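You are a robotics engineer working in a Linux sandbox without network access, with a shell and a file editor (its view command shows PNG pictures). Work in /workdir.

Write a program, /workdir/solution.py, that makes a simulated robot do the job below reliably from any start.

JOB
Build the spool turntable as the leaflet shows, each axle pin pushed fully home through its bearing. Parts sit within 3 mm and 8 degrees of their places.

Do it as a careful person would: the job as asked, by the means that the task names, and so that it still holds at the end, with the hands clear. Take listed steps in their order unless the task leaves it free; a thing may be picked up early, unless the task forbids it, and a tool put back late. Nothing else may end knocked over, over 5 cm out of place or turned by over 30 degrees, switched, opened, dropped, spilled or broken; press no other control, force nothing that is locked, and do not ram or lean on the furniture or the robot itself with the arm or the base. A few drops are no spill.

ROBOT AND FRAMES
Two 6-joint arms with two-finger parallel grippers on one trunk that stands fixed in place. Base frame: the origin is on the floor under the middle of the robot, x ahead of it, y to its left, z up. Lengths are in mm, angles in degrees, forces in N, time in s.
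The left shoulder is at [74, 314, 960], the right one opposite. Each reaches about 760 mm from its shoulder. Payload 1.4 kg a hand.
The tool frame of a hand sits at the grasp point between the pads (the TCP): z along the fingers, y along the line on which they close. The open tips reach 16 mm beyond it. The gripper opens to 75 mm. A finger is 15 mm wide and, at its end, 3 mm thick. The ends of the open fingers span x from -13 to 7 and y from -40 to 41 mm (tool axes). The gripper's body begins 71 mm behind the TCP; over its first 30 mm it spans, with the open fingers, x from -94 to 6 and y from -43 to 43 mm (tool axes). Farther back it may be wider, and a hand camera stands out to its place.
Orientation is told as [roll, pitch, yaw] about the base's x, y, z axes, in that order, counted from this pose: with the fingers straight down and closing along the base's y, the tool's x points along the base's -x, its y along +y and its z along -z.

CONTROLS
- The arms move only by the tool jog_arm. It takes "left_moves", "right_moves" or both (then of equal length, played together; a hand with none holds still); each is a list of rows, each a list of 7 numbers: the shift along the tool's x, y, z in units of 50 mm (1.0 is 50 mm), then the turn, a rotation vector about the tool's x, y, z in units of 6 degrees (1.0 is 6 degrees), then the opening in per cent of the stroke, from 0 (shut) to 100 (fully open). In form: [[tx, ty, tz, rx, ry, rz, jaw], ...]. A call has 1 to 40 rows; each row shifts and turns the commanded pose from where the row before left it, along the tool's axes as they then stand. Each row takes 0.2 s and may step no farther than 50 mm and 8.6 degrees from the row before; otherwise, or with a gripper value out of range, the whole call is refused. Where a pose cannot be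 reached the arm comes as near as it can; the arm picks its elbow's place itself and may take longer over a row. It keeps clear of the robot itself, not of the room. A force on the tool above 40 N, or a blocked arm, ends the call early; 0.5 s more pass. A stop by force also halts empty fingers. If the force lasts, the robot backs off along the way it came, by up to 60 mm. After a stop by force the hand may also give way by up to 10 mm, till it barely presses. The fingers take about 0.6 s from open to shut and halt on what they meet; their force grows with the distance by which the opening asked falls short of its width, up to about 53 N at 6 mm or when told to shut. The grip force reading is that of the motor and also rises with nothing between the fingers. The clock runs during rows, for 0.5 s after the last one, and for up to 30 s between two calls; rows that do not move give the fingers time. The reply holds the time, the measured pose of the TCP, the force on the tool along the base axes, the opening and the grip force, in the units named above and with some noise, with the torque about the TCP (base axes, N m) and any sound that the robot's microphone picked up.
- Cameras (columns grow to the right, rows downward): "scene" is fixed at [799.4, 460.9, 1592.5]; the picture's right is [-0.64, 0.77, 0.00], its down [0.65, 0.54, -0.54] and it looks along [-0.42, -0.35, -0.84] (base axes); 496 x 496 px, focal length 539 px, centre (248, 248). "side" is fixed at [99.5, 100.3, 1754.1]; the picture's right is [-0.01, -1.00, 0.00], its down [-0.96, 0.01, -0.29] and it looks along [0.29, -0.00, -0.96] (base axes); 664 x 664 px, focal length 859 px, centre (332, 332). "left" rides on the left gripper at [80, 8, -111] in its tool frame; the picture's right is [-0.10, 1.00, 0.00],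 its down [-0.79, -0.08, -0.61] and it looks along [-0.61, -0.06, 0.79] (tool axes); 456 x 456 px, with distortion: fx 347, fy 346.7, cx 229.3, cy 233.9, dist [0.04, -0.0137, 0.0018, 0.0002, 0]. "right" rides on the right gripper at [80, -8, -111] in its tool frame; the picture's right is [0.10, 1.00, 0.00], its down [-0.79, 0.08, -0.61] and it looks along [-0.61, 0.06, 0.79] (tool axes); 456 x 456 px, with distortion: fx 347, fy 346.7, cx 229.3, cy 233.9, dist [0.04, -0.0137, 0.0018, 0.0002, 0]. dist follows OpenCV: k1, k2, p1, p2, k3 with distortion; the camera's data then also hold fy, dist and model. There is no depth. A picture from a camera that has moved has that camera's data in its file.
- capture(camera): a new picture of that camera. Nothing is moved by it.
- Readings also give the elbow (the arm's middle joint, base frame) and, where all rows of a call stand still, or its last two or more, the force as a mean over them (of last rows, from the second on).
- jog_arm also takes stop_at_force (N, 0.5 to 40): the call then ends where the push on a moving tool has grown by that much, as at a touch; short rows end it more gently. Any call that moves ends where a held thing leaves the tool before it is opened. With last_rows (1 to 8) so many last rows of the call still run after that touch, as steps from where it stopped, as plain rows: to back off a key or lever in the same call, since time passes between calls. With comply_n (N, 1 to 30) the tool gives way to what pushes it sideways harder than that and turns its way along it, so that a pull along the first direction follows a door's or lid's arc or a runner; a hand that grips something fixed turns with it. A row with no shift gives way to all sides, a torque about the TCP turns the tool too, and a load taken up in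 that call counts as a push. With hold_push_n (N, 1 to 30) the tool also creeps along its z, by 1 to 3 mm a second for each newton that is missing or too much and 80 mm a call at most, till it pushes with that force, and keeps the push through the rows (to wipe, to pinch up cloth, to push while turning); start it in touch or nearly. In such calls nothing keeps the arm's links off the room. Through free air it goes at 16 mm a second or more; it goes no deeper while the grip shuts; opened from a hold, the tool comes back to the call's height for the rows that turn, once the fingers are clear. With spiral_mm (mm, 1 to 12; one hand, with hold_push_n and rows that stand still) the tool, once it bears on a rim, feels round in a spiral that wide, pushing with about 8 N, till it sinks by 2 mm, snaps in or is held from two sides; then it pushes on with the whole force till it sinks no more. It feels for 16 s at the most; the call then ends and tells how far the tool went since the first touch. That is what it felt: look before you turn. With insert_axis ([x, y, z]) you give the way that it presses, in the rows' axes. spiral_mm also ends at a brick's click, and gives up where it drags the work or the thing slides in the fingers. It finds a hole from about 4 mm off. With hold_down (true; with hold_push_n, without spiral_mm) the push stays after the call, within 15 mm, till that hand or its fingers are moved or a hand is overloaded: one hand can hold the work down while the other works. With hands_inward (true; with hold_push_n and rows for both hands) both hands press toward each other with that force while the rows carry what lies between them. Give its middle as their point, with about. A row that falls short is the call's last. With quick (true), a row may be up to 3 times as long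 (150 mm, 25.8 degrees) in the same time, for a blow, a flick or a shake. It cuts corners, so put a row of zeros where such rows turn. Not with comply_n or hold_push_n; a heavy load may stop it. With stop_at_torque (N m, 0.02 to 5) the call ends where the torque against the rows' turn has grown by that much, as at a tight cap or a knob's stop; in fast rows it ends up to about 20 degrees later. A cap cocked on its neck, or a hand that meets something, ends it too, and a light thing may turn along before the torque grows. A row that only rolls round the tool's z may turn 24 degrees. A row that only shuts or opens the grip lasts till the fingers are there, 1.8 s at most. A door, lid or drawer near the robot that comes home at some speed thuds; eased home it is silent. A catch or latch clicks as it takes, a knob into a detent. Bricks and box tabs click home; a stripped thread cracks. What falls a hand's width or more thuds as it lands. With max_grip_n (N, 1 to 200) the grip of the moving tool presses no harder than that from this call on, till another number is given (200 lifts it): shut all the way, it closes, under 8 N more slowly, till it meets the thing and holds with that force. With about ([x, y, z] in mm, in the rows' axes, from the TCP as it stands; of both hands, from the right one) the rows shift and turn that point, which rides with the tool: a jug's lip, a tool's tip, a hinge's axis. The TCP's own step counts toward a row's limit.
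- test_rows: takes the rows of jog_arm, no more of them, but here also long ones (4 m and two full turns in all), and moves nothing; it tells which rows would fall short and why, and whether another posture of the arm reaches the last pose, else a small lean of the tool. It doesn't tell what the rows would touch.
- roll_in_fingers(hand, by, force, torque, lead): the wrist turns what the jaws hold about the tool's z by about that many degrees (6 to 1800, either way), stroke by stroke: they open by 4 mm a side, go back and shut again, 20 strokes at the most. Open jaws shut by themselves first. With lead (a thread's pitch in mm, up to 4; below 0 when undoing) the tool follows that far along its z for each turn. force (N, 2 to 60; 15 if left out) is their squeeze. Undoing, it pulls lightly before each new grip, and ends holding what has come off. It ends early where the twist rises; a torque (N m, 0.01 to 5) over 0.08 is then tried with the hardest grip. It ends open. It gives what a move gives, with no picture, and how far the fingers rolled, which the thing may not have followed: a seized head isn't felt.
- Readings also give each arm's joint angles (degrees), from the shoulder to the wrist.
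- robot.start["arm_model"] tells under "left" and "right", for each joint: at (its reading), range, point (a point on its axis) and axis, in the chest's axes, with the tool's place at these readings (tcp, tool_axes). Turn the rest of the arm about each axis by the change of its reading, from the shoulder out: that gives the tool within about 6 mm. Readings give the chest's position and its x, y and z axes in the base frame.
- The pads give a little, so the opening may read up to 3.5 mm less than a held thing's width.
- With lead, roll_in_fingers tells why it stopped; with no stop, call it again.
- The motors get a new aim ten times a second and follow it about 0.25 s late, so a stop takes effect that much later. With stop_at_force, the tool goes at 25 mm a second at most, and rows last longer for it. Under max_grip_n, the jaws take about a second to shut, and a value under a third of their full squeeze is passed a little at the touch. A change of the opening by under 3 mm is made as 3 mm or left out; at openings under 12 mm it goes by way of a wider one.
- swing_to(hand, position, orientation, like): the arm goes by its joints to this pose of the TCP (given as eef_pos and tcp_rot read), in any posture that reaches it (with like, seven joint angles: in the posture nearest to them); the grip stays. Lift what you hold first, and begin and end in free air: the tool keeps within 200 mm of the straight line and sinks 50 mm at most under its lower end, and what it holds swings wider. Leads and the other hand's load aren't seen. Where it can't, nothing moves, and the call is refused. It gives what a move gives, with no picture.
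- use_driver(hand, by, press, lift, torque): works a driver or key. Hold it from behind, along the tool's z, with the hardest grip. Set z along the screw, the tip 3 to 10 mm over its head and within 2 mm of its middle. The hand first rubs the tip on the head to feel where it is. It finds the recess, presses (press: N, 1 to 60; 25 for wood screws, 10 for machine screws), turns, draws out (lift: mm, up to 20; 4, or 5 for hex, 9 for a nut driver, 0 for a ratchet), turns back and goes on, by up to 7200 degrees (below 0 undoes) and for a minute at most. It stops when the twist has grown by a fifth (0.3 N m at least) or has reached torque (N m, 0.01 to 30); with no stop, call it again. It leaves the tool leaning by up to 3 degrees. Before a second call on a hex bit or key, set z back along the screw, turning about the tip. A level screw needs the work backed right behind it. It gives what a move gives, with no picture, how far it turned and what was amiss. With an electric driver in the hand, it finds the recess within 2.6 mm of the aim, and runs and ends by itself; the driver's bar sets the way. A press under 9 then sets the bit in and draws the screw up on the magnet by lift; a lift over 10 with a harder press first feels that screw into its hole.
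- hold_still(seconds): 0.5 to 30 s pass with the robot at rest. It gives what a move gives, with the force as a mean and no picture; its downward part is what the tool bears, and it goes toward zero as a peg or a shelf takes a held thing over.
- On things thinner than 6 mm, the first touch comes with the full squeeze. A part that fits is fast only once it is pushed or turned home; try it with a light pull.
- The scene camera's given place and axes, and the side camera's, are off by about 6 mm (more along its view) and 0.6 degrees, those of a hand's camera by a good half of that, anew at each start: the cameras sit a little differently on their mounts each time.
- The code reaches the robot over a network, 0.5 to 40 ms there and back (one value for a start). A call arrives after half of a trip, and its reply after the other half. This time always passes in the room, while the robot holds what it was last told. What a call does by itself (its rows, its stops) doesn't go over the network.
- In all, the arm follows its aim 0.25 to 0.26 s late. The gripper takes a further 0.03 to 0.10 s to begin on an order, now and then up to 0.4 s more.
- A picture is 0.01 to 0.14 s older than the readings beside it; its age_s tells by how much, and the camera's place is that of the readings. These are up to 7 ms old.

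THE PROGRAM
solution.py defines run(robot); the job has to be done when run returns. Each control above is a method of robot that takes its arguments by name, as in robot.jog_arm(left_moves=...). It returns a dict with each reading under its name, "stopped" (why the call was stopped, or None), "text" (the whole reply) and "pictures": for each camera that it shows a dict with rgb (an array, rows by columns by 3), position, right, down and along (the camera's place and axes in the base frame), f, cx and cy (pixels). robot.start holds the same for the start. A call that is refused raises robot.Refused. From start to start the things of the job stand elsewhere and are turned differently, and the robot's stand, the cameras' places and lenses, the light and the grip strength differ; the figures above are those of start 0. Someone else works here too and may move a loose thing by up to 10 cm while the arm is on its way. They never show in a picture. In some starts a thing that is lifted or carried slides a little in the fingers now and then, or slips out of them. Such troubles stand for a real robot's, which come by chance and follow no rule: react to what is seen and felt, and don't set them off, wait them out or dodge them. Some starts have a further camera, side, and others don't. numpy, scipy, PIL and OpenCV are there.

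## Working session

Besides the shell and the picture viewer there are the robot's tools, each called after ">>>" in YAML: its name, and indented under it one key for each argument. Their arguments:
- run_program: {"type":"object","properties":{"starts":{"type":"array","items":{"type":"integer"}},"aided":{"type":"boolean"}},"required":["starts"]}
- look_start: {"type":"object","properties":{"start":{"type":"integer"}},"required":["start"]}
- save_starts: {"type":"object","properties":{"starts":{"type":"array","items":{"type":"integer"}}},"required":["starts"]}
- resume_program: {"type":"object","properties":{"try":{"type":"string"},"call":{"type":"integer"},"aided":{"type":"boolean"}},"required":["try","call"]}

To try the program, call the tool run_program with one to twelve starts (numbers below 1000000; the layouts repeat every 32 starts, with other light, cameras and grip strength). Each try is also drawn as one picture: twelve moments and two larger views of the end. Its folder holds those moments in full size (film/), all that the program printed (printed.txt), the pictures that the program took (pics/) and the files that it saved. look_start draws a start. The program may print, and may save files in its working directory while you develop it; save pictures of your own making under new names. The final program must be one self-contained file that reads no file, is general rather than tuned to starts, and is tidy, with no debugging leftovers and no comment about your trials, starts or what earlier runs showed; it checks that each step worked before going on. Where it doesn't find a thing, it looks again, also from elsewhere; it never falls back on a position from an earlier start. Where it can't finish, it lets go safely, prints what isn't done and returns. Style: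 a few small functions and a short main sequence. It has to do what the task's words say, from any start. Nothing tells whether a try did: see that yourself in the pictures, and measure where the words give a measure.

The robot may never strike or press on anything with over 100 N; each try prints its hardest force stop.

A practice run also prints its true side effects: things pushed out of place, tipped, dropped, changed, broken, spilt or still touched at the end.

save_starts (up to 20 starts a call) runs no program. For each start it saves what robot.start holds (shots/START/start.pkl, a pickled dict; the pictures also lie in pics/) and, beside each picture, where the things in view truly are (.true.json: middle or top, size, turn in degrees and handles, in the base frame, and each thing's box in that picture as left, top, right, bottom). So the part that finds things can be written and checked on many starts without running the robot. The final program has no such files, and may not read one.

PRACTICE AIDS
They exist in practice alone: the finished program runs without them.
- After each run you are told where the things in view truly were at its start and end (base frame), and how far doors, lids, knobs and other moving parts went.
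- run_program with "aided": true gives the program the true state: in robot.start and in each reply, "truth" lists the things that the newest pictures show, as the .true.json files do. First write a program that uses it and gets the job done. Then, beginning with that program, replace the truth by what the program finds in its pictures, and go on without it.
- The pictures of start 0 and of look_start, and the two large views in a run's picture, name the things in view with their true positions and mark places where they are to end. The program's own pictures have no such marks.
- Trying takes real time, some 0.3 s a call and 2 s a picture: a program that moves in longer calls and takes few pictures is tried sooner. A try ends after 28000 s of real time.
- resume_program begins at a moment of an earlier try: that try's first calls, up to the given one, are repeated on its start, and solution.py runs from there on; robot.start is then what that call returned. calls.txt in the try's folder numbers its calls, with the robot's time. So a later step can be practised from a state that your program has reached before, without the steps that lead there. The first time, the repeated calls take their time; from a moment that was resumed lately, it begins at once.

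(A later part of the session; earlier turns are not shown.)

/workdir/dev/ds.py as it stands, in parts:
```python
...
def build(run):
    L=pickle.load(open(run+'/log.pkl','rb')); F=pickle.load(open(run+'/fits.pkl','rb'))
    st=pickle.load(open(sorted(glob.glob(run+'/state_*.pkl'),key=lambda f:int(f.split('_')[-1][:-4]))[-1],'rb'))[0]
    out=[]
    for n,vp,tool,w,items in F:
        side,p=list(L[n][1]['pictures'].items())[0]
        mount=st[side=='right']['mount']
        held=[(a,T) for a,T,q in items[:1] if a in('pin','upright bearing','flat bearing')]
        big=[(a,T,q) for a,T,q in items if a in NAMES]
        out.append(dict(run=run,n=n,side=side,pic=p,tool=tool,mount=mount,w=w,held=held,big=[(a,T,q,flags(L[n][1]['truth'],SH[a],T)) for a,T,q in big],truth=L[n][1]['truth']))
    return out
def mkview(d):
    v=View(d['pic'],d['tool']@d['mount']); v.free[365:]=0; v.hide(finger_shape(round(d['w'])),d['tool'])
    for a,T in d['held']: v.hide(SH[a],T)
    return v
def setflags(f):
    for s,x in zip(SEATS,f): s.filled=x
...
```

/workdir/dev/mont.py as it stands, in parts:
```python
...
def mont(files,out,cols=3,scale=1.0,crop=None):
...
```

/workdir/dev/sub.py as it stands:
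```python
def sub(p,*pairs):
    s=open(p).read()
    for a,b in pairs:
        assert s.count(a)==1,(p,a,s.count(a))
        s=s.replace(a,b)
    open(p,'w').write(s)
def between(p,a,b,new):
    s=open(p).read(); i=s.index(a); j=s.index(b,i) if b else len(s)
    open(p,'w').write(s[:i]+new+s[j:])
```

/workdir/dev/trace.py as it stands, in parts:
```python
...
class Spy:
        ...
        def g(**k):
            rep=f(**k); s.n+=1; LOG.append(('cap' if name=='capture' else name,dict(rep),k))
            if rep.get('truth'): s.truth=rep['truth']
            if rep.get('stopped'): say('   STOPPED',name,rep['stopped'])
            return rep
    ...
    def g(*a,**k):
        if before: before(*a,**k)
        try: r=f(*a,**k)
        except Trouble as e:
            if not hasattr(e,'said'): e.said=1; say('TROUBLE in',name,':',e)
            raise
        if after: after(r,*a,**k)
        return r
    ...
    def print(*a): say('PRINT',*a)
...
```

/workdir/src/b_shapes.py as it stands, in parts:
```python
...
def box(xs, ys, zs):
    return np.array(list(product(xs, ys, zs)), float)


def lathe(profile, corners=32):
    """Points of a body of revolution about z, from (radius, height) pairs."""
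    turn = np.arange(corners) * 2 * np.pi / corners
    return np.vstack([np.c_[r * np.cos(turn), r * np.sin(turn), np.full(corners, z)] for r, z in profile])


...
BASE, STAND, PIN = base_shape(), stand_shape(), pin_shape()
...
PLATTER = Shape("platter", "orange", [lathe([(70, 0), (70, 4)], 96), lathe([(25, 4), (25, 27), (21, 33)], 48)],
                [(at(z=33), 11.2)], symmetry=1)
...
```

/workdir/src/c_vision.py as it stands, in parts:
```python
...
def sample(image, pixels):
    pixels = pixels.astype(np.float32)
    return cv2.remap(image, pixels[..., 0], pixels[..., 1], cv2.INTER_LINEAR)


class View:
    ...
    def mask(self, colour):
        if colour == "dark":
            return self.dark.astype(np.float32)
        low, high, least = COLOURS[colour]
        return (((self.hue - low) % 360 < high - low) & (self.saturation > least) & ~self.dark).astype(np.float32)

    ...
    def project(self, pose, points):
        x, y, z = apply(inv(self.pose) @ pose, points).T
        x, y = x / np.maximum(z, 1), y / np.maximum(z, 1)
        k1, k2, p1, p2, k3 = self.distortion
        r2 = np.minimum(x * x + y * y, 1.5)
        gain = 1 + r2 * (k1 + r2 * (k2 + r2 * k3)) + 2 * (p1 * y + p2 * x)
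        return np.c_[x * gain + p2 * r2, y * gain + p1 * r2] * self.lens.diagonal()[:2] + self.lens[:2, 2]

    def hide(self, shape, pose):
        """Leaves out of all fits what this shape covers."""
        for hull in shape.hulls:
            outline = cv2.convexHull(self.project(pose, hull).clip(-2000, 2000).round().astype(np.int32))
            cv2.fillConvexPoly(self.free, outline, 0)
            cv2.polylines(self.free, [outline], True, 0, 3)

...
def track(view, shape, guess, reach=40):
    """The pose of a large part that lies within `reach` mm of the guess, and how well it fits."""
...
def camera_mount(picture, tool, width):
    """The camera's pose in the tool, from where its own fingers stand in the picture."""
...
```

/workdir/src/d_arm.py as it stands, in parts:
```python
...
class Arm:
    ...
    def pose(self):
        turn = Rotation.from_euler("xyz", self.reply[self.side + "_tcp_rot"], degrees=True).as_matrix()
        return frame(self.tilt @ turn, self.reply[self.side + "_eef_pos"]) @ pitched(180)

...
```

```bash
cd /workdir && cat > dev/t7.py <<'E'
import sys; sys.path.insert(0,'dev')
exec(open("dev/ds.py").read().split("if __name__")[0])
# colour statistics inside the fitted parts, per start
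for f in sorted(glob.glob('/tmp/ds_0*')):
    R={'wood':[],'base':[],'table':[]}
    for d in pickle.load(open(f,'rb'))[:60]:
        for a,T,q,fl in d['big'][:1]:
            if q<.55 or a=='platter': continue
            v=mkview(d)
            P=box(np.arange(-60,61,10),(-22,-20,22),(8,)) if a!='base' else lathe([(25,5),(30,5),(55,5)],12)
            px=v.project(T,P); ok=sample(v.free,px[None])[0]>.99
            if ok.sum()<8: continue
            R['base' if a=='base' else 'wood'].append((np.median(sample(v.hue,px[None])[0][ok]),np.median(sample(v.saturation,px[None])[0][ok]),np.median(sample(v.image,px[None])[0][ok].max(1))))
            px=v.project(T,lathe([(100,0)],24)); ok=sample(v.free,px[None])[0]>.99
            if ok.sum()>5: R['table'].append((0,np.percentile(sample(v.saturation,px[None])[0][ok],60),0))
    o=f[8:-4]
    for k in R:
        if R[k]: r=np.array(R[k]); o+=f' {k} '+(f'h{r[:,0].min():.0f}-{r[:,0].max():.0f} v{r[:,2].max():.0f} ' if k!='table' else '')+f's{r[:,1].min():.2f}/{np.median(r[:,1]):.2f}/{r[:,1].max():.2f}'
    print(o)
D={d['n']:d for d in pickle.load(open('/tmp/ds_019_start8010.pkl','rb'))}
v=mkview(D[36]); print('8010',[(round(float(v.hue[y,x])),round(float(v.saturation[y,x]),2),v.image[y,x].round()) for x,y in ((130,100),(170,115),(220,135),(300,100))])
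D={d['n']:d for d in pickle.load(open('/tmp/ds_019_start9035.pkl','rb'))}
L=pickle.load(open('runs/019_start9035/log.pkl','rb'))
for n in (294,296,298,301): print(n,L[n][0],L[n][1].get('left_eef_pos'),L[n][1].get('left_tcp_rot'),L[n][1].get('left_joint angles'))
T=D[295]['big'][0][1]; setflags(D[295]['big'][0][3])
for n in (295,297,299):
    d=D[n]; v=mkview(d)
    if n>295: v.hide(PLATTER,d['big'][0][1])
    C=inv(D[295]['tool']@d['mount'])@T
    P,q=track(v,BASE,v.pose@C); print(n,q,(inv(v.pose)@P)[:3,3],C[:3,3])
E
python3 dev/t7.py
```

```text
018_start1 wood h38-44 v255 s0.22/0.28/0.30 base h182-186 v234 s0.39/0.58/0.77 table s0.00/0.01/0.03
018_start2 wood h37-38 v240 s0.27/0.30/0.34 base h181-185 v230 s0.38/0.72/0.82 table s0.00/0.01/0.02
018_start3 wood h38-44 v255 s0.16/0.25/0.28 base h176-185 v255 s0.31/0.55/0.70 table s0.00/0.01/0.01
018_start4 wood h38-39 v244 s0.25/0.30/0.31 base h181-184 v222 s0.34/0.64/0.84 table s0.00/0.01/0.09
018_start6 wood h38-47 v255 s0.23/0.29/0.31 base h181-185 v237 s0.38/0.52/0.77 table s0.01/0.01/0.06
018_start7 wood h39-52 v255 s0.20/0.27/0.31 base h182-185 v244 s0.40/0.47/0.74 table s0.01/0.01/0.02
019_start10027 wood h38-39 v234 s0.23/0.27/0.29 base h182-184 v246 s0.29/0.53/0.73 table s0.00/0.01/0.04
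019_start1005 wood h37-43 v254 s0.26/0.29/0.31 base h182-186 v253 s0.41/0.53/0.77 table s0.01/0.02/0.04
019_start2021 wood h37-50 v255 s0.22/0.28/0.30 base h182-185 v254 s0.36/0.64/0.80 table s0.00/0.01/0.07
019_start3018 wood h37-49 v255 s0.19/0.24/0.29 base h178-185 v255 s0.32/0.69/0.75 table s0.00/0.01/0.02
019_start4012 wood h38-46 v255 s0.17/0.28/0.30 base h173-185 v255 s0.31/0.56/0.74 table s0.00/0.01/0.15
019_start5001 wood h37-49 v254 s0.16/0.27/0.30 base h182-186 v248 s0.32/0.62/0.76 table s0.01/0.01/0.06
019_start6015 wood h38-44 v254 s0.20/0.25/0.30 base h179-186 v254 s0.35/0.54/0.72 table s0.00/0.01/0.05
019_start7028 wood h39-74 v255 s0.18/0.22/0.33 base h181-184 v254 s0.34/0.62/0.81 table s0.00/0.01/0.02Traceback (most recent call last):
  File "/workdir/dev/t7.py", line 9, in <module>
    v=mkview(d)
  File "<string>", line 25, in mkview
ValueError: matmul: Input operand 1 does not have enough dimensions (has 0, gufunc core with signature (n?,k),(k,m?)->(n?,m?) requires 1)
```

```bash
cd /workdir && python3 - <<'E'
exec(open('dev/sub.py').read())
sub('dev/ds.py',("        mount=st[side=='right']['mount']\n","        mount=st[side=='right']['mount']\n        if mount is None: mount=MM.setdefault(side,None); mount=MM[side]=camera_mount(p,tool,w) if mount is None else mount\n"),("    out=[]\n","    out=[]; MM={}\n"))
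sub('dev/t7.py',("for f in sorted(glob.glob('/tmp/ds_0*')):","for f in sorted(glob.glob('/tmp/ds_019_start8*')):"))
E
python3 - <<'E'
import sys; sys.path.insert(0,'dev')
exec(open("dev/ds.py").read().split("if __name__")[0])
pickle.dump(build('runs/019_start8010'),open('/tmp/ds_019_start8010.pkl','wb'))
E
python3 dev/t7.py
```

```text
019_start8010 wood h37-37 v219 s0.20/0.20/0.20 base h180-194 v254 s0.36/0.62/0.78 table s0.01/0.01/0.24
8010 [(35, 0.15, array([199., 218., 204.], dtype=float32)), (36, 0.16, array([202., 222., 207.], dtype=float32)), (34, 0.14, array([208., 229., 217.], dtype=float32)), (226, 0.14, array([134., 163., 188.], dtype=float32))]
294 jog_arm [271.6, 148.4, 831.7] [-1.9, -36.8, -34.7] [34.3, -12.5, 0.0, 157.8, -2.0, 87.9, -0.3]
296 jog_arm [273.0, 147.4, 832.2] [-1.8, -37.2, -34.7] [34.4, -12.5, 0.0, 157.8, -2.6, 88.0, -0.3]
298 jog_arm [272.7, 147.5, 832.0] [-1.8, -37.2, -34.7] [34.4, -12.5, 0.0, 157.9, -2.6, 88.0, -0.3]
301 cap None None None
295 0.6888534426689148 [ -4.17 -71.31 295.91] [ -4.17 -71.31 295.89]
297 0.6192636489868164 [ -5.66 -76.56 291.94] [ -4.17 -71.31 295.89]
299 0.5759302377700806 [ -5.45 -76.11 292.57] [ -4.17 -71.31 295.89]
```

```bash
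cd /workdir && cat > dev/t8.py <<'E'
import sys; sys.path.insert(0,'dev')
exec(open("dev/ds.py").read().split("if __name__")[0])
D={d['n']:d for d in pickle.load(open('/tmp/ds_019_start8010.pkl','rb'))}
ims=[]
for n in (29,32,36,38):
    v=mkview(D[n]); m=v.mask('wood'); ims.append(cv2.cvtColor((m[:365]*255).astype(np.uint8),cv2.COLOR_GRAY2BGR))
    sm=v.image; value=sm.max(2); g=sm[(value>50)&(value<240)&(sm.min(2)>.75*value)]; print(n,len(g),np.median(g/g.mean(1,keepdims=True),axis=0),np.median(sm[20:200].reshape(-1,3),axis=0))
mont(ims,'/tmp/b.png',4,.6)
E
python3 dev/t8.py
```

```text
29 31598 [0.96 1.05 0.99] [116.31 141.23 159.93]
32 32709 [0.88 1.03 1.09] [113.03 138.94 158.84]
36 31092 [0.89 1.04 1.08] [127.77 155.73 177.81]
38 30029 [0.86 1.03 1.12] [ 95.26 115.35 128.  ]
```

```bash
cd /workdir && wc -l src/*.py && cat src/a_geometry.py src/b_shapes.py
```

```text
   67 src/a_geometry.py
  127 src/b_shapes.py
  175 src/c_vision.py
  147 src/d_arm.py
  192 src/e_hands.py
  300 src/f_steps.py
   30 src/g_main.py
 1038 total
"""Builds the spool turntable: three upright bearings, three axle pins, the centre bearing, the platter.

Every part is found by fitting its edges in the pictures of the hand cameras, and each hand is steered
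by what it sees. Lengths are in mm, angles in degrees, poses are 4x4 matrices.
"""
from functools import lru_cache
from itertools import product

import cv2
import numpy as np
from numpy.linalg import inv, norm
from scipy.spatial import ConvexHull
from scipy.spatial.transform import Rotation

TABLE = 730.0


class Trouble(Exception):
    """A step did not work out."""


# ---------------------------------------------------------------- poses

def frame(rotation, place):
    pose = np.eye(4)
    pose[:3, :3], pose[:3, 3] = rotation, place
    return pose


def twist(six):
    """The pose of a shift and a rotation vector."""
    return frame(cv2.Rodrigues(np.radians(np.array(six[3:], float)))[0], six[:3])


def untwist(pose):
    return np.r_[pose[:3, 3], Rotation.from_matrix(pose[:3, :3]).as_rotvec(degrees=True)]


def at(x=0, y=0, z=0, yaw=0):
    return twist([x, y, z, 0, 0, yaw])


def pitched(angle):
    return twist([0, 0, 0, 0, angle, 0])


def apply(pose, points):
    return np.asarray(points, float) @ pose[:3, :3].T + pose[:3, 3]


def direction(vector):
    return np.degrees(np.arctan2(vector[1], vector[0]))


def wrap(angle, period=360):
    return (angle + period / 2) % period - period / 2


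def hand(place, heading, lean):
    """The tool pose whose fingers point down, tilted by `lean` toward `heading`."""
    return at(*place, heading) @ pitched(180 - lean)


def raised(pose, height):
    return at(z=height) @ pose


# ---------------------------------------------------------------- shapes of the parts

def box(xs, ys, zs):
    return np.array(list(product(xs, ys, zs)), float)


def lathe(profile, corners=32):
    """Points of a body of revolution about z, from (radius, height) pairs."""
    turn = np.arange(corners) * 2 * np.pi / corners
    return np.vstack([np.c_[r * np.cos(turn), r * np.sin(turn), np.full(corners, z)] for r, z in profile])


class Shape:
    """The edges of convex bodies and of rings (pose, radius) on their faces; `screens` are bodies that hide them."""

    def __init__(self, name, colour, hulls, rings=(), gap=1.0, symmetry=360, screens=()):
        self.name, self.colour, self.hulls, self.rings, self.symmetry = name, colour, hulls, rings, symmetry
        self.radius = max(norm(hull[:, :2], axis=1).max() for hull in hulls)
        self.faces = [np.unique(ConvexHull(corners).equations.round(5), axis=0) for corners in (*hulls, *screens)]
        edges = []
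        for corners in hulls:
            hull = ConvexHull(corners)
            normals = hull.equations[:, :3]
            edges += [(*corners[np.delete(hull.simplices[f], k)], normals[f], normals[g])
                      for (f, k), g in np.ndenumerate(hull.neighbors) if g > f and normals[f] @ normals[g] < 0.99995]
        for pose, radius in rings:
            points = apply(pose, lathe([(radius, 0.01)], 24))
            edges += [(a, b, pose[:3, 2], pose[:3, 2] / 2) for a, b in zip(points, np.roll(points, 1, axis=0))]
        samples = []
        for a, b, one, other in edges:
            count = max(1, round(norm(b - a) / gap))
            samples += [(a + (b - a) * (i + 0.5) / count, (b - a) / norm(b - a), one, other) for i in range(count)]
        self.points, self.tangents, self.one, self.other = np.array(samples).transpose(1, 0, 2)

    def visible(self, eye, outline=False):
        """Indices of the edge points seen from `eye`, or of those on the outline alone."""
        rays = self.points - eye
        one, other = (self.one * rays).sum(1) < 0, (self.other * rays).sum(1) < 0
        sharp = (self.one * self.other).sum(1) < 0.9
        index = np.flatnonzero((one != other) | (one & sharp & (not outline)))
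        for faces in self.faces:
            slope = rays[index] @ faces[:, :3].T + 1e-9
            hit = -(faces[:, :3] @ eye + faces[:, 3] + 0.05) / slope
            enter, leave = np.where(slope < 0, hit, 0).max(1), np.where(slope > 0, hit, np.inf).min(1)
            index = index[(enter >= leave) | ((enter > 1) & (not outline))]
        return index


def base_shape():
    hulls = [lathe([(60, 0), (60, 4), (59, 5)], 96), lathe([(12, 5), (6, 23)]), lathe([(6, 23), (6, 28)]),
             lathe([(3.9, 28), (3.9, 36), (2.9, 37)], 24)]
    rings = []
    for fork in FORKS:
        for side in (-1, 1):
            wall = [(10 + (side < 0), -12), (10 + (side < 0), 7), (5, 7), (4, 6), (4, -12)]
            hulls += [apply(fork, [(side * x, y, z) for x, z in wall for y in (-8, 8)]),
                      apply(fork, box((-4, 4), (side * 10.5, side * 13), (-12, -5.35)))]
        rings += [(fork @ at(x) @ pitched(90 * side), radius)
                  for x, side, radius in ((10, 1, 5.2), (4, -1, 4.2), (-4, 1, 5.2), (-11, -1, 4.2))]
    return Shape("base", "teal", hulls, rings, symmetry=120)


def stand_shape():
    rails = [apply(slot, box((-13, 13), (side * 4.3, side * 8.2), (-12, -5))) for slot in SLOTS for side in (-1, 1)]
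    pedestal = apply(PEDESTAL, lathe([(6, -13.5), (6, -3.5)]))
    return Shape("bearing stand", "wood", [box((-90, 90), (-25, 25), (0, 8)), *rails, pedestal], gap=1.5)


def pin_shape():
    """A pin lies along x, with the middle of its head at the origin."""
    shank = apply(pitched(90), lathe([(3.8, 7), (3.8, 27), (2.6, 28.1)], 24))
    return Shape("pin", "yellow", [box(*[(-6.75, 6.75)] * 3), shank], gap=0.7)


def bearing_shape(name, pose):
    rings = [(pose @ pitched(turn) @ at(z=3.5), radius) for turn in (0, 180) for radius in (9.3, 6.1, 4)]
    return Shape(name, "red", [apply(pose, lathe([(10.9, -3.4), (10.9, 3.4)], 48))], rings, symmetry=1)


@lru_cache
def finger_shape(width):
    tip = [(6.25, 0.1, 14.3), (6.25, 2.8, 14.3), (-5.8, -0.2, 13), (-5.8, 2.8, 13), (6.6, 7.5, -13),
           (6.6, 1.5, -13), (-40, 1.2, -26), (-40, 4, -26)]
    root = [(6.6, 7.5, -13), (6.6, 2, -13), (6.9, 22.6, -50), (6.9, 3, -50), (-30, 3, -45), (-20, 3, -20)]
    return Shape("fingers", "dark", [np.add(part, (0, width / 2, 0)) * (1, side, 1)
                                     for part in (tip, root) for side in (-1, 1)])


class Seat:
    """A place for a small part on a large one, and whether the part is there."""

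    def __init__(self, holder, part, pose):
        self.holder, self.part, self.pose, self.filled = holder, part, pose, holder is not BASE
        screens = [apply(inv(pose), hull) for hull in holder.hulls]
        self.shape = Shape(part.name, part.colour, part.hulls, part.rings, 0.7, screens=screens)


@lru_cache
def assembly(holder, seats):
    """A large part together with the small parts in these seats."""
    hulls = [apply(seat.pose, hull) for seat in seats for hull in seat.part.hulls]
    rings = [(seat.pose @ pose, radius) for seat in seats for pose, radius in seat.part.rings]
    return Shape(holder.name, holder.colour, [*holder.hulls, *hulls], [*holder.rings, *rings])


def loaded(holder):
    return assembly(holder, tuple(seat for seat in SEATS if seat.holder is holder and seat.filled))


# The origins of the large parts lie on the table. A fork's x points outward.
FORKS = [at(yaw=turn) @ at(46, 0, 17) for turn in (0, 120, 240)]
SLOTS = [at(x, 0, 20, 90) for x in (24, -22, -68)]
PEDESTAL = at(68, 0, 21.5)

BASE, STAND, PIN = base_shape(), stand_shape(), pin_shape()
WHEEL = bearing_shape("upright bearing", twist([0, 0, 0, 90, 0, 0]))
BEARING = bearing_shape("flat bearing", at())
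BOARD = Shape("pin board", "wood", [box((-70, 70), (-28, 28), (0, 8)), box((-70, 70), (8.3, 16.2), (8, 11))], gap=1.5)
PLATTER = Shape("platter", "orange", [lathe([(70, 0), (70, 4)], 96), lathe([(25, 4), (25, 27), (21, 33)], 48)],
                [(at(z=33), 11.2)], symmetry=1)

STOCK = [*(Seat(STAND, WHEEL, slot) for slot in SLOTS), Seat(STAND, BEARING, PEDESTAL),
         *(Seat(BOARD, PIN, at(x, -10, 15, 90)) for x in (46, -46, 0))]
WHEEL_SEATS = [Seat(BASE, WHEEL, fork @ at(yaw=90)) for fork in FORKS]
PIN_SEATS = [Seat(BASE, PIN, fork @ at(17, 0, 0, 180)) for fork in FORKS]
POST = Seat(BASE, BEARING, at(z=31.5))
SEATS = [*STOCK, *WHEEL_SEATS, *PIN_SEATS, POST]
```

```bash
cd /workdir && cat src/c_vision.py
```

```text
# ---------------------------------------------------------------- pictures

COLOURS = {"teal": (160, 200, 0.17), "orange": (10, 32, 0.3), "wood": (30, 75, 0.11),
           "yellow": (42, 65, 0.38), "red": (-25, 12, 0.2)}    # hue from, hue to, least saturation


def sample(image, pixels):
    pixels = pixels.astype(np.float32)
    return cv2.remap(image, pixels[..., 0], pixels[..., 1], cv2.INTER_LINEAR)


class View:
    """A hand camera's picture, with the camera's pose in the frame in which poses are wanted."""

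    def __init__(self, picture, pose):
        self.pose = pose
        self.lens = np.array([[picture["f"], 0, picture["cx"]], [0, picture["fy"], picture["cy"]], [0, 0, 1]])
        self.distortion = np.array(picture["dist"], float)
        self.image = cv2.GaussianBlur(picture["rgb"].astype(np.float32), (0, 0), 0.6)
        self.free = np.ones(self.image.shape[:2], np.float32)
        smooth = cv2.GaussianBlur(self.image, (0, 0), 0.8)
        value = smooth.max(2)
        greys = smooth[(value > 50) & (value < 240) & (smooth.min(2) > 0.75 * value)]
        white = np.median(greys / greys.mean(1, keepdims=True), axis=0) if len(greys) > 500 else 1
        self.hue, self.saturation, value = cv2.split(cv2.cvtColor(smooth / white, cv2.COLOR_RGB2HSV))
        self.dark = value < 0.2 * np.percentile(value, 95)

    def mask(self, colour):
        if colour == "dark":
            return self.dark.astype(np.float32)
        low, high, least = COLOURS[colour]
        return (((self.hue - low) % 360 < high - low) & (self.saturation > least) & ~self.dark).astype(np.float32)

    def share(self, colour, pose, points):
        """The share of these points that show the colour."""
        return float(sample(self.mask(colour), self.project(pose, points)[None]).mean())

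    def project(self, pose, points):
        x, y, z = apply(inv(self.pose) @ pose, points).T
        x, y = x / np.maximum(z, 1), y / np.maximum(z, 1)
        k1, k2, p1, p2, k3 = self.distortion
        r2 = np.minimum(x * x + y * y, 1.5)
        gain = 1 + r2 * (k1 + r2 * (k2 + r2 * k3)) + 2 * (p1 * y + p2 * x)
        return np.c_[x * gain + p2 * r2, y * gain + p1 * r2] * self.lens.diagonal()[:2] + self.lens[:2, 2]

    def hide(self, shape, pose):
        """Leaves out of all fits what this shape covers."""
        for hull in shape.hulls:
            outline = cv2.convexHull(self.project(pose, hull).clip(-2000, 2000).round().astype(np.int32))
            cv2.fillConvexPoly(self.free, outline, 0)
            cv2.polylines(self.free, [outline], True, 0, 3)

    def edges(self, shape, pose, reach, image, outline):
        """Model points, the picture edges nearest to them, the edges' normals and their weights."""
        index = shape.visible(apply(inv(pose), self.pose[:3, 3]), outline)
        index = index[sample(self.free, self.project(pose, shape.points)[None])[0, index] > 0.99]
        if len(index) < 12:
            return None
        points, pixels = shape.points[index], self.project(pose, shape.points[index])
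        along = self.project(pose, points + 0.1 * shape.tangents[index]) - pixels
        normals = along[:, ::-1] * (1, -1) / (norm(along, axis=1, keepdims=True) + 1e-9)
        offsets = np.arange(-reach - 1.5, reach + 1.6, 0.5)
        lines = pixels[:, None] + normals[:, None] * offsets[:, None]
        profiles, free = sample(image, lines).reshape(*lines.shape[:2], -1), sample(self.free, lines) > 0.99
        slope = norm(profiles[:, 2:] - profiles[:, :-2], axis=2) * (free[:, 2:] & free[:, :-2])
        a, b, c, offsets = slope[:, :-2], slope[:, 1:-1], slope[:, 2:], offsets[2:-2]
        peaks = b * ((b >= a) & (b > c) & (a > 0) & (c > 0)) * np.exp(-1.5 * (offsets / reach) ** 2)
        best = np.arange(len(index)), peaks.argmax(1)
        a, b, c = a[best], b[best], c[best]
        weights = np.clip((b - 3) / 12, 0, 1) * (peaks[best] > 0)
        offset = (offsets[best[1]] + 0.25 * (a - c) / np.minimum(a - 2 * b + c, -1e-6)) * (weights > 0)
        return points, pixels + normals * offset[:, None], normals, weights

    def fit(self, shape, guess, spread, reaches=(5, 4, 3, 2, 1.5), outline=False):
        """Draws the shape onto the picture's edges; gives its pose and the share of its edges that match."""
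        image = 100 * cv2.GaussianBlur(self.mask(shape.colour), (0, 0), 1) if outline else self.image
        pose, prior = guess, np.diag(1 / np.square(spread))
        for reach in reaches:
            found = self.edges(shape, pose, reach, image, outline)
            if found is None:
                return pose, 0.0
            points, targets, normals, weights = found
            for _ in range(4):
                misses = ((targets - self.project(pose, points)) * normals).sum(1)
                trust = 0.3 * weights / (1 + (misses / (0.3 * reach)) ** 2) / max(1, reach / 2) ** 2
                seen = inv(self.pose) @ pose
                spots = apply(seen, points)
                shifts = np.c_[normals, -(normals * spots[:, :2]).sum(1) / spots[:, 2]] @ seen[:3, :3]
                shifts *= self.lens[0, 0] / spots[:, 2:]
                slopes = np.c_[shifts, np.radians(np.cross(points, shifts))]
                pull = slopes.T @ (trust * misses) - prior @ untwist(inv(guess) @ pose)
                pose = pose @ twist(np.linalg.solve(slopes.T @ (slopes * trust[:, None]) + prior, pull))
        return pose, float(np.mean(weights * (abs(misses) < 0.8)) * min(1, len(points) / (3 * shape.radius)))

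    def search(self, shape, guess, reach, turns=(0,)):
        """Slides the shape's silhouette over the plane of the guess to where it covers its colour best."""
        cell, eye = shape.radius / 45, apply(inv(guess), self.pose[:3, 3])
        half, size = 75, 75 + int(reach / cell)
        grid = (np.indices((2 * size + 1,) * 2).T - size) * cell
        pixels = self.project(guess, np.c_[grid.reshape(-1, 2), np.zeros(grid.size // 2)]).reshape(grid.shape)
        colour, free = sample(self.mask(shape.colour) * self.free, pixels), sample(self.free * ~self.dark, pixels)
        best = -np.inf, guess
        for turn in turns:
            inside = np.zeros((2 * half + 1,) * 2, np.float32)
            for hull in shape.hulls:
                rays = apply(at(yaw=turn), hull) - eye
                shadow = (eye[:2] - rays[:, :2] * eye[2] / rays[:, 2:]) / cell + half
                cv2.fillConvexPoly(inside, cv2.convexHull(shadow.clip(-999, 999).round().astype(np.int32)), 1)
            around = cv2.dilate(inside, np.ones((13, 13))) - inside
            score = (cv2.matchTemplate(colour, 2 * inside - around, cv2.TM_CCORR)
                     - cv2.matchTemplate(free, inside, cv2.TM_CCORR)) / inside.sum()
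            _, top, _, place = cv2.minMaxLoc(score)
            if top > best[0]:
                best = top, guess @ at(*(np.array(place) - size + half) * cell, 0, turn)
        return best


def track(view, shape, guess, reach=40):
    """The pose of a large part that lies within `reach` mm of the guess, and how well it fits."""
    turn = 5 if shape.symmetry > 1 else 0.01

    def best(starts):
        return max((view.fit(loaded(shape), pose, (10, 10, 5, 1.5, 1.5, turn), (7, 5, 4, 3, 2, 1.5)) for pose in starts),
                   key=lambda fit: fit[1])

    roughs = [view.search(shape, raised(guess, rise), reach)[1] for rise in (0, -7, 7, -14, 14)]
    pose, quality = best([guess] + [view.fit(shape, rough, (10, 10, 4, 1.5, 1.5, turn), (14, 10, 7, 5, 3), outline=True)[0]
                                    for rough in roughs])
    for _ in range(3):
        ray = 0.05 * (pose - view.pose)[:3, 3]
        others = [at(yaw=-6), at(yaw=6)] if shape is BASE else [at(3), at(-3), at(0, 4), at(0, -4)]
        other, merit = best([at(*ray) @ pose, at(*-ray) @ pose] + [pose @ other for other in others])
        if merit < quality + 0.02:
            break
        pose, quality = other, merit
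    return pose, quality


def load_seen(view, shape, pose):
    """How well each small part fits the picture at its place on this holder."""
    return [view.fit(seat.shape, pose @ seat.pose, (1, 1, 1, 1, 1, 1), (2, 1.5))[1]
            for seat in STOCK if seat.holder is shape]


def discover(view, shape):
    """The pose of a large part that stands anywhere in plain view, however turned, or None."""
    holder, ray = shape in (STAND, BOARD), view.pose[:3, :3] @ (0, -0.3, 1)
    table = at(*view.pose[:3, 3] + ray * (TABLE - view.pose[2, 3]) / ray[2])
    score, pose = view.search(shape, table, 400, range(0, 180, 6) if holder else (0,))
    if score < 0.55:
        return None
    pose = view.fit(shape, view.search(shape, pose, 20)[1], (8, 8, 10, 2, 2, 5), (8, 6, 4, 3), outline=True)[0]
    fits = [view.fit(shape, pose @ at(yaw=turn), (4, 4, 6, 2, 2, 2), (3, 2, 1.5))
            for turn in range(0, shape.symmetry, 180 if holder else 5)]
    merits = [quality + sum(load_seen(view, shape, turned)) / 3 for turned, quality in fits]
    pose, quality = view.fit(shape, fits[np.argmax(merits)][0], (10, 10, 10, 3, 3, 5))
    if quality < 0.52 or view.search(shape, pose, 3)[0] < (0.85 if shape is PLATTER else 0.68):
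        return None
    if holder:
        return pose if np.ptp(merits) > 0.1 and max(load_seen(view, shape, pose)) > 0.6 else None
    return pose if pose[0, 3] < 690 else None    # farther off stands the leaflet with its drawings


def camera_mount(picture, tool, width):
    """The camera's pose in the tool, from where its own fingers stand in the picture."""
    axes = Rotation.from_matrix(np.c_[picture["right"], picture["down"], picture["along"]]).as_matrix()
    view = View(picture, inv(tool) @ frame(axes, picture["position"]))
    view.free[300:] = 0
    fingers, spread = finger_shape(round(width)), (4, 4, 4, 0.15, 0.15, 0.15)
    view.mask = lambda colour: np.log(view.image.max(2) + 10)
    fits = [view.fit(fingers, at(*start), spread, (9, 7, 5, 3, 2, 1.5), outline=True)
            for start in product((-5, 0, 5), (-4, 0, 4), (0,))]
    return inv(max(fits, key=lambda fit: fit[1])[0]) @ view.pose
```

```bash
cd /workdir && cat src/d_arm.py src/e_hands.py
```

```text
# ---------------------------------------------------------------- arms

JOINTS = [0, 1, 3, 4, 5, 6]
FRICTION = np.array([0.4, 1.4, 0.85, 0.7, 0.55, 0.5])    # how far each joint trails its command
SCATTER = np.array([0.25, 0.14, 0.16, 0.16, 0.11, 0.11])  # how exactly each joint can be set
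STEADY_ELBOW = 52                                         # a straighter arm is slow to come to rest


class Arm:
    """One arm: its kinematics, and moves that make up for the friction in its joints."""

    reply = None    # the newest readings, of both arms

    def __init__(self, robot, side):
        model, chest = robot.start["arm_model"][side], robot.start["chest position"]
        self.robot, self.side, Arm.reply = robot, side, robot.start
        self.zero, self.limits = np.array(model["at"])[JOINTS], np.array(model["range"])[JOINTS]
        self.pivots, self.axes = np.array(model["point"])[JOINTS] + chest, np.array(model["axis"])[JOINTS]
        self.axes /= norm(self.axes, axis=1, keepdims=True)
        axes = Rotation.from_matrix(np.transpose(model["tool_axes"])).as_matrix()
        self.tool = frame(axes, np.add(model["tcp"], chest))
        self.tilt = np.eye(3)    # how the tool is truly tilted from where it is read
        self.aim, self.jaw = self.joints, 100.0
        self.bias, self.band = np.zeros(6), FRICTION.copy()

    @property
    def pose(self):
        turn = Rotation.from_euler("xyz", self.reply[self.side + "_tcp_rot"], degrees=True).as_matrix()
        return frame(self.tilt @ turn, self.reply[self.side + "_eef_pos"]) @ pitched(180)

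    @property
    def joints(self):
        return self.solve(self.pose, np.array(self.reply[self.side + "_joint angles"])[JOINTS])[0]

    @property
    def width(self):
        return self.reply[self.side + "_gripper_width"]

    def facing(self, place):
        """The heading from the shoulder to a place."""
        return direction(np.subtract(place[:2], self.pivots[0, :2]))

    def forward(self, joints):
        """The tool pose at these joint angles, and its Jacobian in the tool's axes."""
        pose, axes, pivots = np.eye(4), [], []
        for axis, pivot, angle in zip(self.axes, self.pivots, np.radians(joints - self.zero)):
            axes.append(pose[:3, :3] @ axis)
            pivots.append(apply(pose, pivot))
            turn = cv2.Rodrigues(axis * angle)[0]
            pose = pose @ frame(turn, pivot - turn @ pivot)
        pose = pose @ self.tool
        shifts = np.radians(np.cross(axes, pose[:3, 3] - pivots))
        return pose, np.c_[shifts @ pose[:3, :3], axes @ pose[:3, :3]].T

    def as_read(self, pose):
        return frame(self.tilt.T @ pose[:3, :3], pose[:3, 3])

    def solve(self, goal, joints, margin=0.0):
        """The joint angles that come nearest to the goal, and whether they reach it."""
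        low, high = self.limits[:, 0] + margin, self.limits[:, 1] - margin
        high[2] -= 2 * margin
        for _ in range(40):
            pose, jacobian = self.forward(joints)
            error = untwist(inv(pose) @ self.as_read(goal))
            if norm(error) < 0.005:
                return joints, True
            step = np.linalg.solve(jacobian.T @ jacobian + 0.01 * np.eye(6), jacobian.T @ error)
            joints = np.clip(joints + step / max(1, abs(step).max() / 20), low, high)
        return joints, False

    def ease(self, *goals):
        """How well the arm reaches all these poses: 0 not at all, 1 with the elbow well bent."""
        bend = STEADY_ELBOW
        for goal in goals:
            joints, reached = self.solve(goal, np.array([-self.facing(goal[:3, 3]), 30, 100, 30, 90, 0]), 5)
            if not reached:
                return 0
            bend = min(bend, joints[2])
        return bend / STEADY_ELBOW

    def send(self, aims, **options):
        """Commands these joint angles in turn, a row each where the step allows it."""
        rows = []
        for aim in aims:
            step = untwist(inv(self.forward(self.aim)[0]) @ self.forward(aim)[0])
            count = int(max(norm(step[:3]) / 48, norm(step[3:]) / 8.4)) + 1
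            turn = twist(step / count)[:3, :3]
            for i in range(count):
                shift = step[:3] / count @ np.linalg.matrix_power(turn, i)
                rows.append([float(v) for v in (*shift / 50, *step[3:] / count / 6, self.jaw)])
            self.aim = aim
        for i in range(0, len(rows), 40):
            Arm.reply = self.robot.jog_arm(**{self.side + "_moves": rows[i:i + 40]}, **options)
            if self.reply["stopped"]:
                reason, Arm.reply = self.reply["stopped"], self.robot.hold_still(seconds=1)
                self.aim = self.joints + self.bias
                raise Trouble(f"the {self.side} arm was stopped: {reason}")

    def drive(self, path, learn=(0, 0)):
        """Follows a path of joint angles, leading each moving joint by its friction."""
        steps = np.diff(path, axis=0)
        leads = np.sign(steps) * (np.ptp(path, axis=0) > 0.05) * self.band
        rest = 9 if path[:, 2].min() < STEADY_ELBOW - 8 else 1
        aims = [path[0] + 0.8 * leads[0], *(path[1:] + leads), *[path[-1] + leads[-1]] * 3, *[path[-1]] * rest]
        self.send(aims + self.bias)
        short = np.clip(path[-1] - self.joints, -1.5, 1.5) * (leads[-1] != 0)
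        self.bias = np.clip(self.bias + learn[0] * short, -2.5, 2.5)
        self.band = np.clip(self.band + learn[1] * short * np.sign(leads[-1]), 0.5 * FRICTION, 1.6 * FRICTION)

    def move(self, *goals, pace=30.0, touching=False):
        """Goes through the goals in straight lines, about `pace` mm a row, and eases into each."""
        path, start = [self.joints], self.pose
        for goal in goals:
            step = untwist(inv(start) @ goal)
            count = int(max(norm(step[:3]), 5 * norm(step[3:])) / pace) + 3
            for share in np.sin(np.linspace(-0.3, 0.5, count + 1)[1:] * np.pi):
                joints, reached = self.solve(start @ twist(step * (share + 0.809) / 1.809), path[-1], 2.5)
                path.append(joints)
            if not reached:
                raise Trouble(f"the {self.side} hand cannot reach {goal[:3, 3].round()}")
            start = goal
        self.drive(np.array(path), (0, 0) if touching else (0.7, 0.05))

    def nudge(self, goal, point, tolerance):
        """Brings `point` (a pose in the tool) to where `goal` puts it, with as few joints as will do."""
        for _ in range(6):
            joints = self.joints
            there = self.forward(joints)[0] @ point
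            error = untwist(inv(there) @ self.as_read(goal) @ point) / tolerance
            if abs(error).max() < 1:
                return
            effect = np.transpose([untwist(inv(there) @ self.forward(joints + unit)[0] @ point) / tolerance
                                   for unit in np.eye(6)])
            plans = []
            for used in np.array(list(product((0, 1), repeat=6))[1:]):
                step = np.linalg.lstsq(effect * used, error, rcond=None)[0] * used
                plans.append((norm(effect @ step - error) ** 2 + norm(effect * used * SCATTER) ** 2, step))
            step = min(plans, key=lambda plan: plan[0])[1]
            self.drive(joints + np.outer([0, 0.5, 0.85, 1], step), (0.35, 0.25))

    def grip(self, width, force=200):
        """Sets the opening (mm) and returns the width at which the fingers halt."""
        self.jaw = min(100.0, width / 0.75)
        self.send([self.aim] * (7 if width == 0 else 3), max_grip_n=force)
        return self.width


# ---------------------------------------------------------------- seeing hands

TIP = np.array([4, 0, 14.5])    # the end of the fingers, in the tool's axes
LIFT = 60                       # how far over its work a hand travels
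LEANS = (15, 20, 25, 30, 35, 40, 44)
PARKS = {"left": ((270, 380, 960), 0, 5), "right": ((270, -380, 960), 0, 5)}
VANTAGES = {"left": [((320, 220, 1000), 0, 10), ((350, 40, 1000), -20, 15), ((440, 180, 980), 0, 18),
                     ((250, 200, 1000), -10, 0), ((400, 330, 990), 0, 12), ((430, -40, 980), -20, 30)],
            "right": [((340, -190, 1000), 8, 10), ((390, -60, 990), 15, 18), ((270, -150, 1000), 10, 0),
                      ((420, -300, 990), 0, 14), ((300, -40, 1000), 25, 8)]}


def pinch(ahead, up, lean, heading=0):
    """The tool pose that has the ends of the fingers so far ahead of the origin and above it."""
    return at(yaw=heading) @ hand((ahead, 0, up), 0, lean) @ at(*-TIP)


class Hand(Arm):
    """An arm with its camera. Its readings are off by some degrees, so it keeps its own map of the parts."""

    def __init__(self, robot, side):
        super().__init__(robot, side)
        self.mount = self.held = self.taken = self.origin = None
        self.known, self.missing = {}, {BASE, STAND, BOARD, PLATTER}
        self.focus = np.eye(4)     # the pose in the tool that is steered: the held part, or the thing to be gripped
        self.bridge = np.eye(4)    # from the other hand's map to this one's

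    def look(self):
        picture = self.robot.capture(camera=self.side)["pictures"][self.side]
        if self.mount is None:
            self.mount = camera_mount(picture, self.as_read(self.pose), self.width)
        view = View(picture, self.pose @ self.mount)
        view.free[365:] = 0
        view.hide(finger_shape(round(self.width)), self.pose)
        if self.held:
            self.check_held(view)
        return view

    def check_held(self, view):
        """Follows the held part as it sits, or slides, between the fingers."""
        if self.width < 3:
            raise Trouble(f"the {self.held.name} has slipped out")
        spread = (1, 0.01, 1, 0.01, 3, 0.01)
        pose, quality = view.fit(self.held, self.pose @ self.taken, spread)
        if self.pose[2, 3] > TABLE + 75:
            down = -self.pose[2, :3] * (1, 0, 1)
            slides = [at(*down * drop) @ self.taken @ pitched(turn) for drop in range(-6, 10, 3) for turn in (-14, 0, 14)]
            slid, merit = max((view.fit(self.held, self.pose @ slide, spread) for slide in slides), key=lambda fit: fit[1])
            if merit > max(0.5, quality + 0.17):
                pose, self.taken = slid, inv(self.pose) @ slid
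        self.focus = inv(self.pose) @ pose
        view.hide(self.held, pose)

    def level(self, view, pose):
        """Sets the map upright by a part that stands on the table, and gives that part's pose anew."""
        turn = twist([0, 0, 0, *np.degrees(np.cross(pose[:3, 2], (0, 0, 1)))])
        righting = at(*self.pose[:3, 3]) @ turn @ at(*-self.pose[:3, 3])
        self.tilt, view.pose = turn[:3, :3] @ self.tilt, righting @ view.pose
        return righting @ pose

    def locate(self, shape):
        """Finds in a new picture a large part that is about where it was last seen."""
        view = self.look()
        pose, quality = track(view, shape, self.known[shape])
        if quality < 0.4:
            self.missing.add(shape)
            raise Trouble(f"the {shape.name} is not where it was")
        self.known[shape] = pose if shape is PLATTER and pose[2, 3] > TABLE + 18 else self.level(view, pose)
        return view

    def survey(self, *shapes):
        """Looks over the table, from one place after another, till none of these large parts is missing."""
        for vantage in VANTAGES[self.side] * 2:
            wanted = [shape for shape in shapes if shape in self.missing]
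            if not wanted:
                return
            self.travel(hand(*vantage))
            view = self.look()
            for shape in wanted:
                pose = discover(view, shape)
                if pose is not None:
                    self.note(shape, self.level(view, pose))
        raise Trouble(f"the {wanted[0].name} is not to be seen")

    def note(self, shape, pose):
        """Enters a part in the map; the base keeps the order of its forks."""
        if shape is BASE and shape in self.known:
            pose = pose @ at(yaw=120 * round(direction((inv(pose) @ self.known[BASE])[:3, 0]) / 120))
        self.known[shape] = pose
        self.missing.discard(shape)

    def link(self, other):
        """Ties the two maps together at the base, which both hands have just seen."""
        turn = direction((inv(self.known[BASE]) @ other.known[BASE])[:3, 0])
        self.bridge = self.known[BASE] @ at(yaw=120 * round(turn / 120)) @ inv(other.known[BASE])
        other.bridge = inv(self.bridge)

    def adopt(self, other, shape):
        self.known[shape] = self.bridge @ other.known[shape]
        self.missing.discard(shape)

    def rise(self):
        if self.pose[2, 3] < TABLE + 85:
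            self.move(raised(self.pose, LIFT), pace=15)

    def travel(self, goal):
        self.rise()
        self.move(goal, pace=25 if self.held else 40)

    def park(self):
        self.travel(hand(*PARKS[self.side]))

    def choose(self, options, tools):
        """The first of the options whose tool poses the arm reaches best, also from above."""
        best = 0, None
        for option in options:
            ease = self.ease(*(raised(tool, height) for tool in tools(option) for height in (LIFT, 0)))
            best = max(best, (ease, option), key=lambda pair: pair[0])
            if ease == 1:
                break
        if not best[0]:
            raise Trouble(f"the {self.side} hand cannot reach its work")
        return best[1]

    def goal(self, shape, site):
        """The tool pose that puts the focus at a site of a large part."""
        return self.known[shape] @ site @ inv(self.focus)

    def miss(self, shape, site):
        """Where the focus stands in the axes of that site."""
        return untwist(inv(self.known[shape] @ site) @ self.pose @ self.focus)

    def come_over(self, shape, site):
        """Travels to above a site of a large part, and looks at the part from there."""
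        for _ in range(3):
            goal = self.goal(shape, site)
            self.travel(raised(goal, LIFT))
            view = self.locate(shape)
            if norm((self.goal(shape, site) - goal)[:3, 3]) < 30:
                return view
        raise Trouble(f"the {shape.name} does not stay in its place")

    def steer(self, shape, site, tolerance, above=8):
        """Moves till the picture shows the focus at the site, within a tolerance in the site's axes."""
        self.move(raised(self.goal(shape, site), above), pace=12)
        self.locate(shape)
        first = self.known[shape]
        for patience in (1, 1, 1, 1, 1.3, 1.6, 2):
            miss = self.miss(shape, site)
            if (abs(miss) < patience * np.array(tolerance)).all():
                return
            if norm(miss[:3]) > 25 or norm((self.known[shape] - first)[:3, 3]) > 8:
                break
            if norm(miss[:3]) > 4:
                self.move(self.goal(shape, site), pace=4)
            self.nudge(self.goal(shape, site), self.focus, 0.75 * np.array(tolerance))
            self.locate(shape)
        raise Trouble(f"the {self.side} hand did not get into line with the {shape.name}")

    def approach(self, shape, site, grips, opening, tolerance):
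        """Brings the open fingers to a site, in the first of the grips that suits the arm."""
        self.focus = inv(self.choose(grips, lambda grip: [self.known[shape] @ site @ grip]))
        self.grip(opening)
        self.come_over(shape, site)
        self.steer(shape, site, tolerance)

    def check_grip(self, least, most):
        """Opens the fingers again unless what they have met is of this width."""
        if not least < self.width < most:
            self.grip(min(75, most + 15))
            raise Trouble(f"the {self.side} hand missed its grip")

    def hold(self, part, pose):
        """Notes that the part, seen at this pose, now sits squarely between the fingers."""
        seen = inv(self.pose) @ pose
        square = at(seen[0, 3], 0, seen[2, 3]) @ pitched(np.degrees(np.arctan2(seen[0, 2], seen[2, 2])))
        self.held, self.origin = part, self.pose
        self.focus = self.taken = square @ at(yaw=180 * (seen[:3, 0] @ square[:3, 0] < 0))

    def let_go(self, opening):
        self.grip(opening)
        self.held = None

    def retire(self):
        """Sets down what the hand still holds where it came from, and gets out of the way."""
        if self.held:
            self.travel(raised(self.origin, LIFT))
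            self.move(raised(self.origin, 3), pace=8, touching=True)
            self.let_go(min(75, self.width + 20))
        self.park()
```

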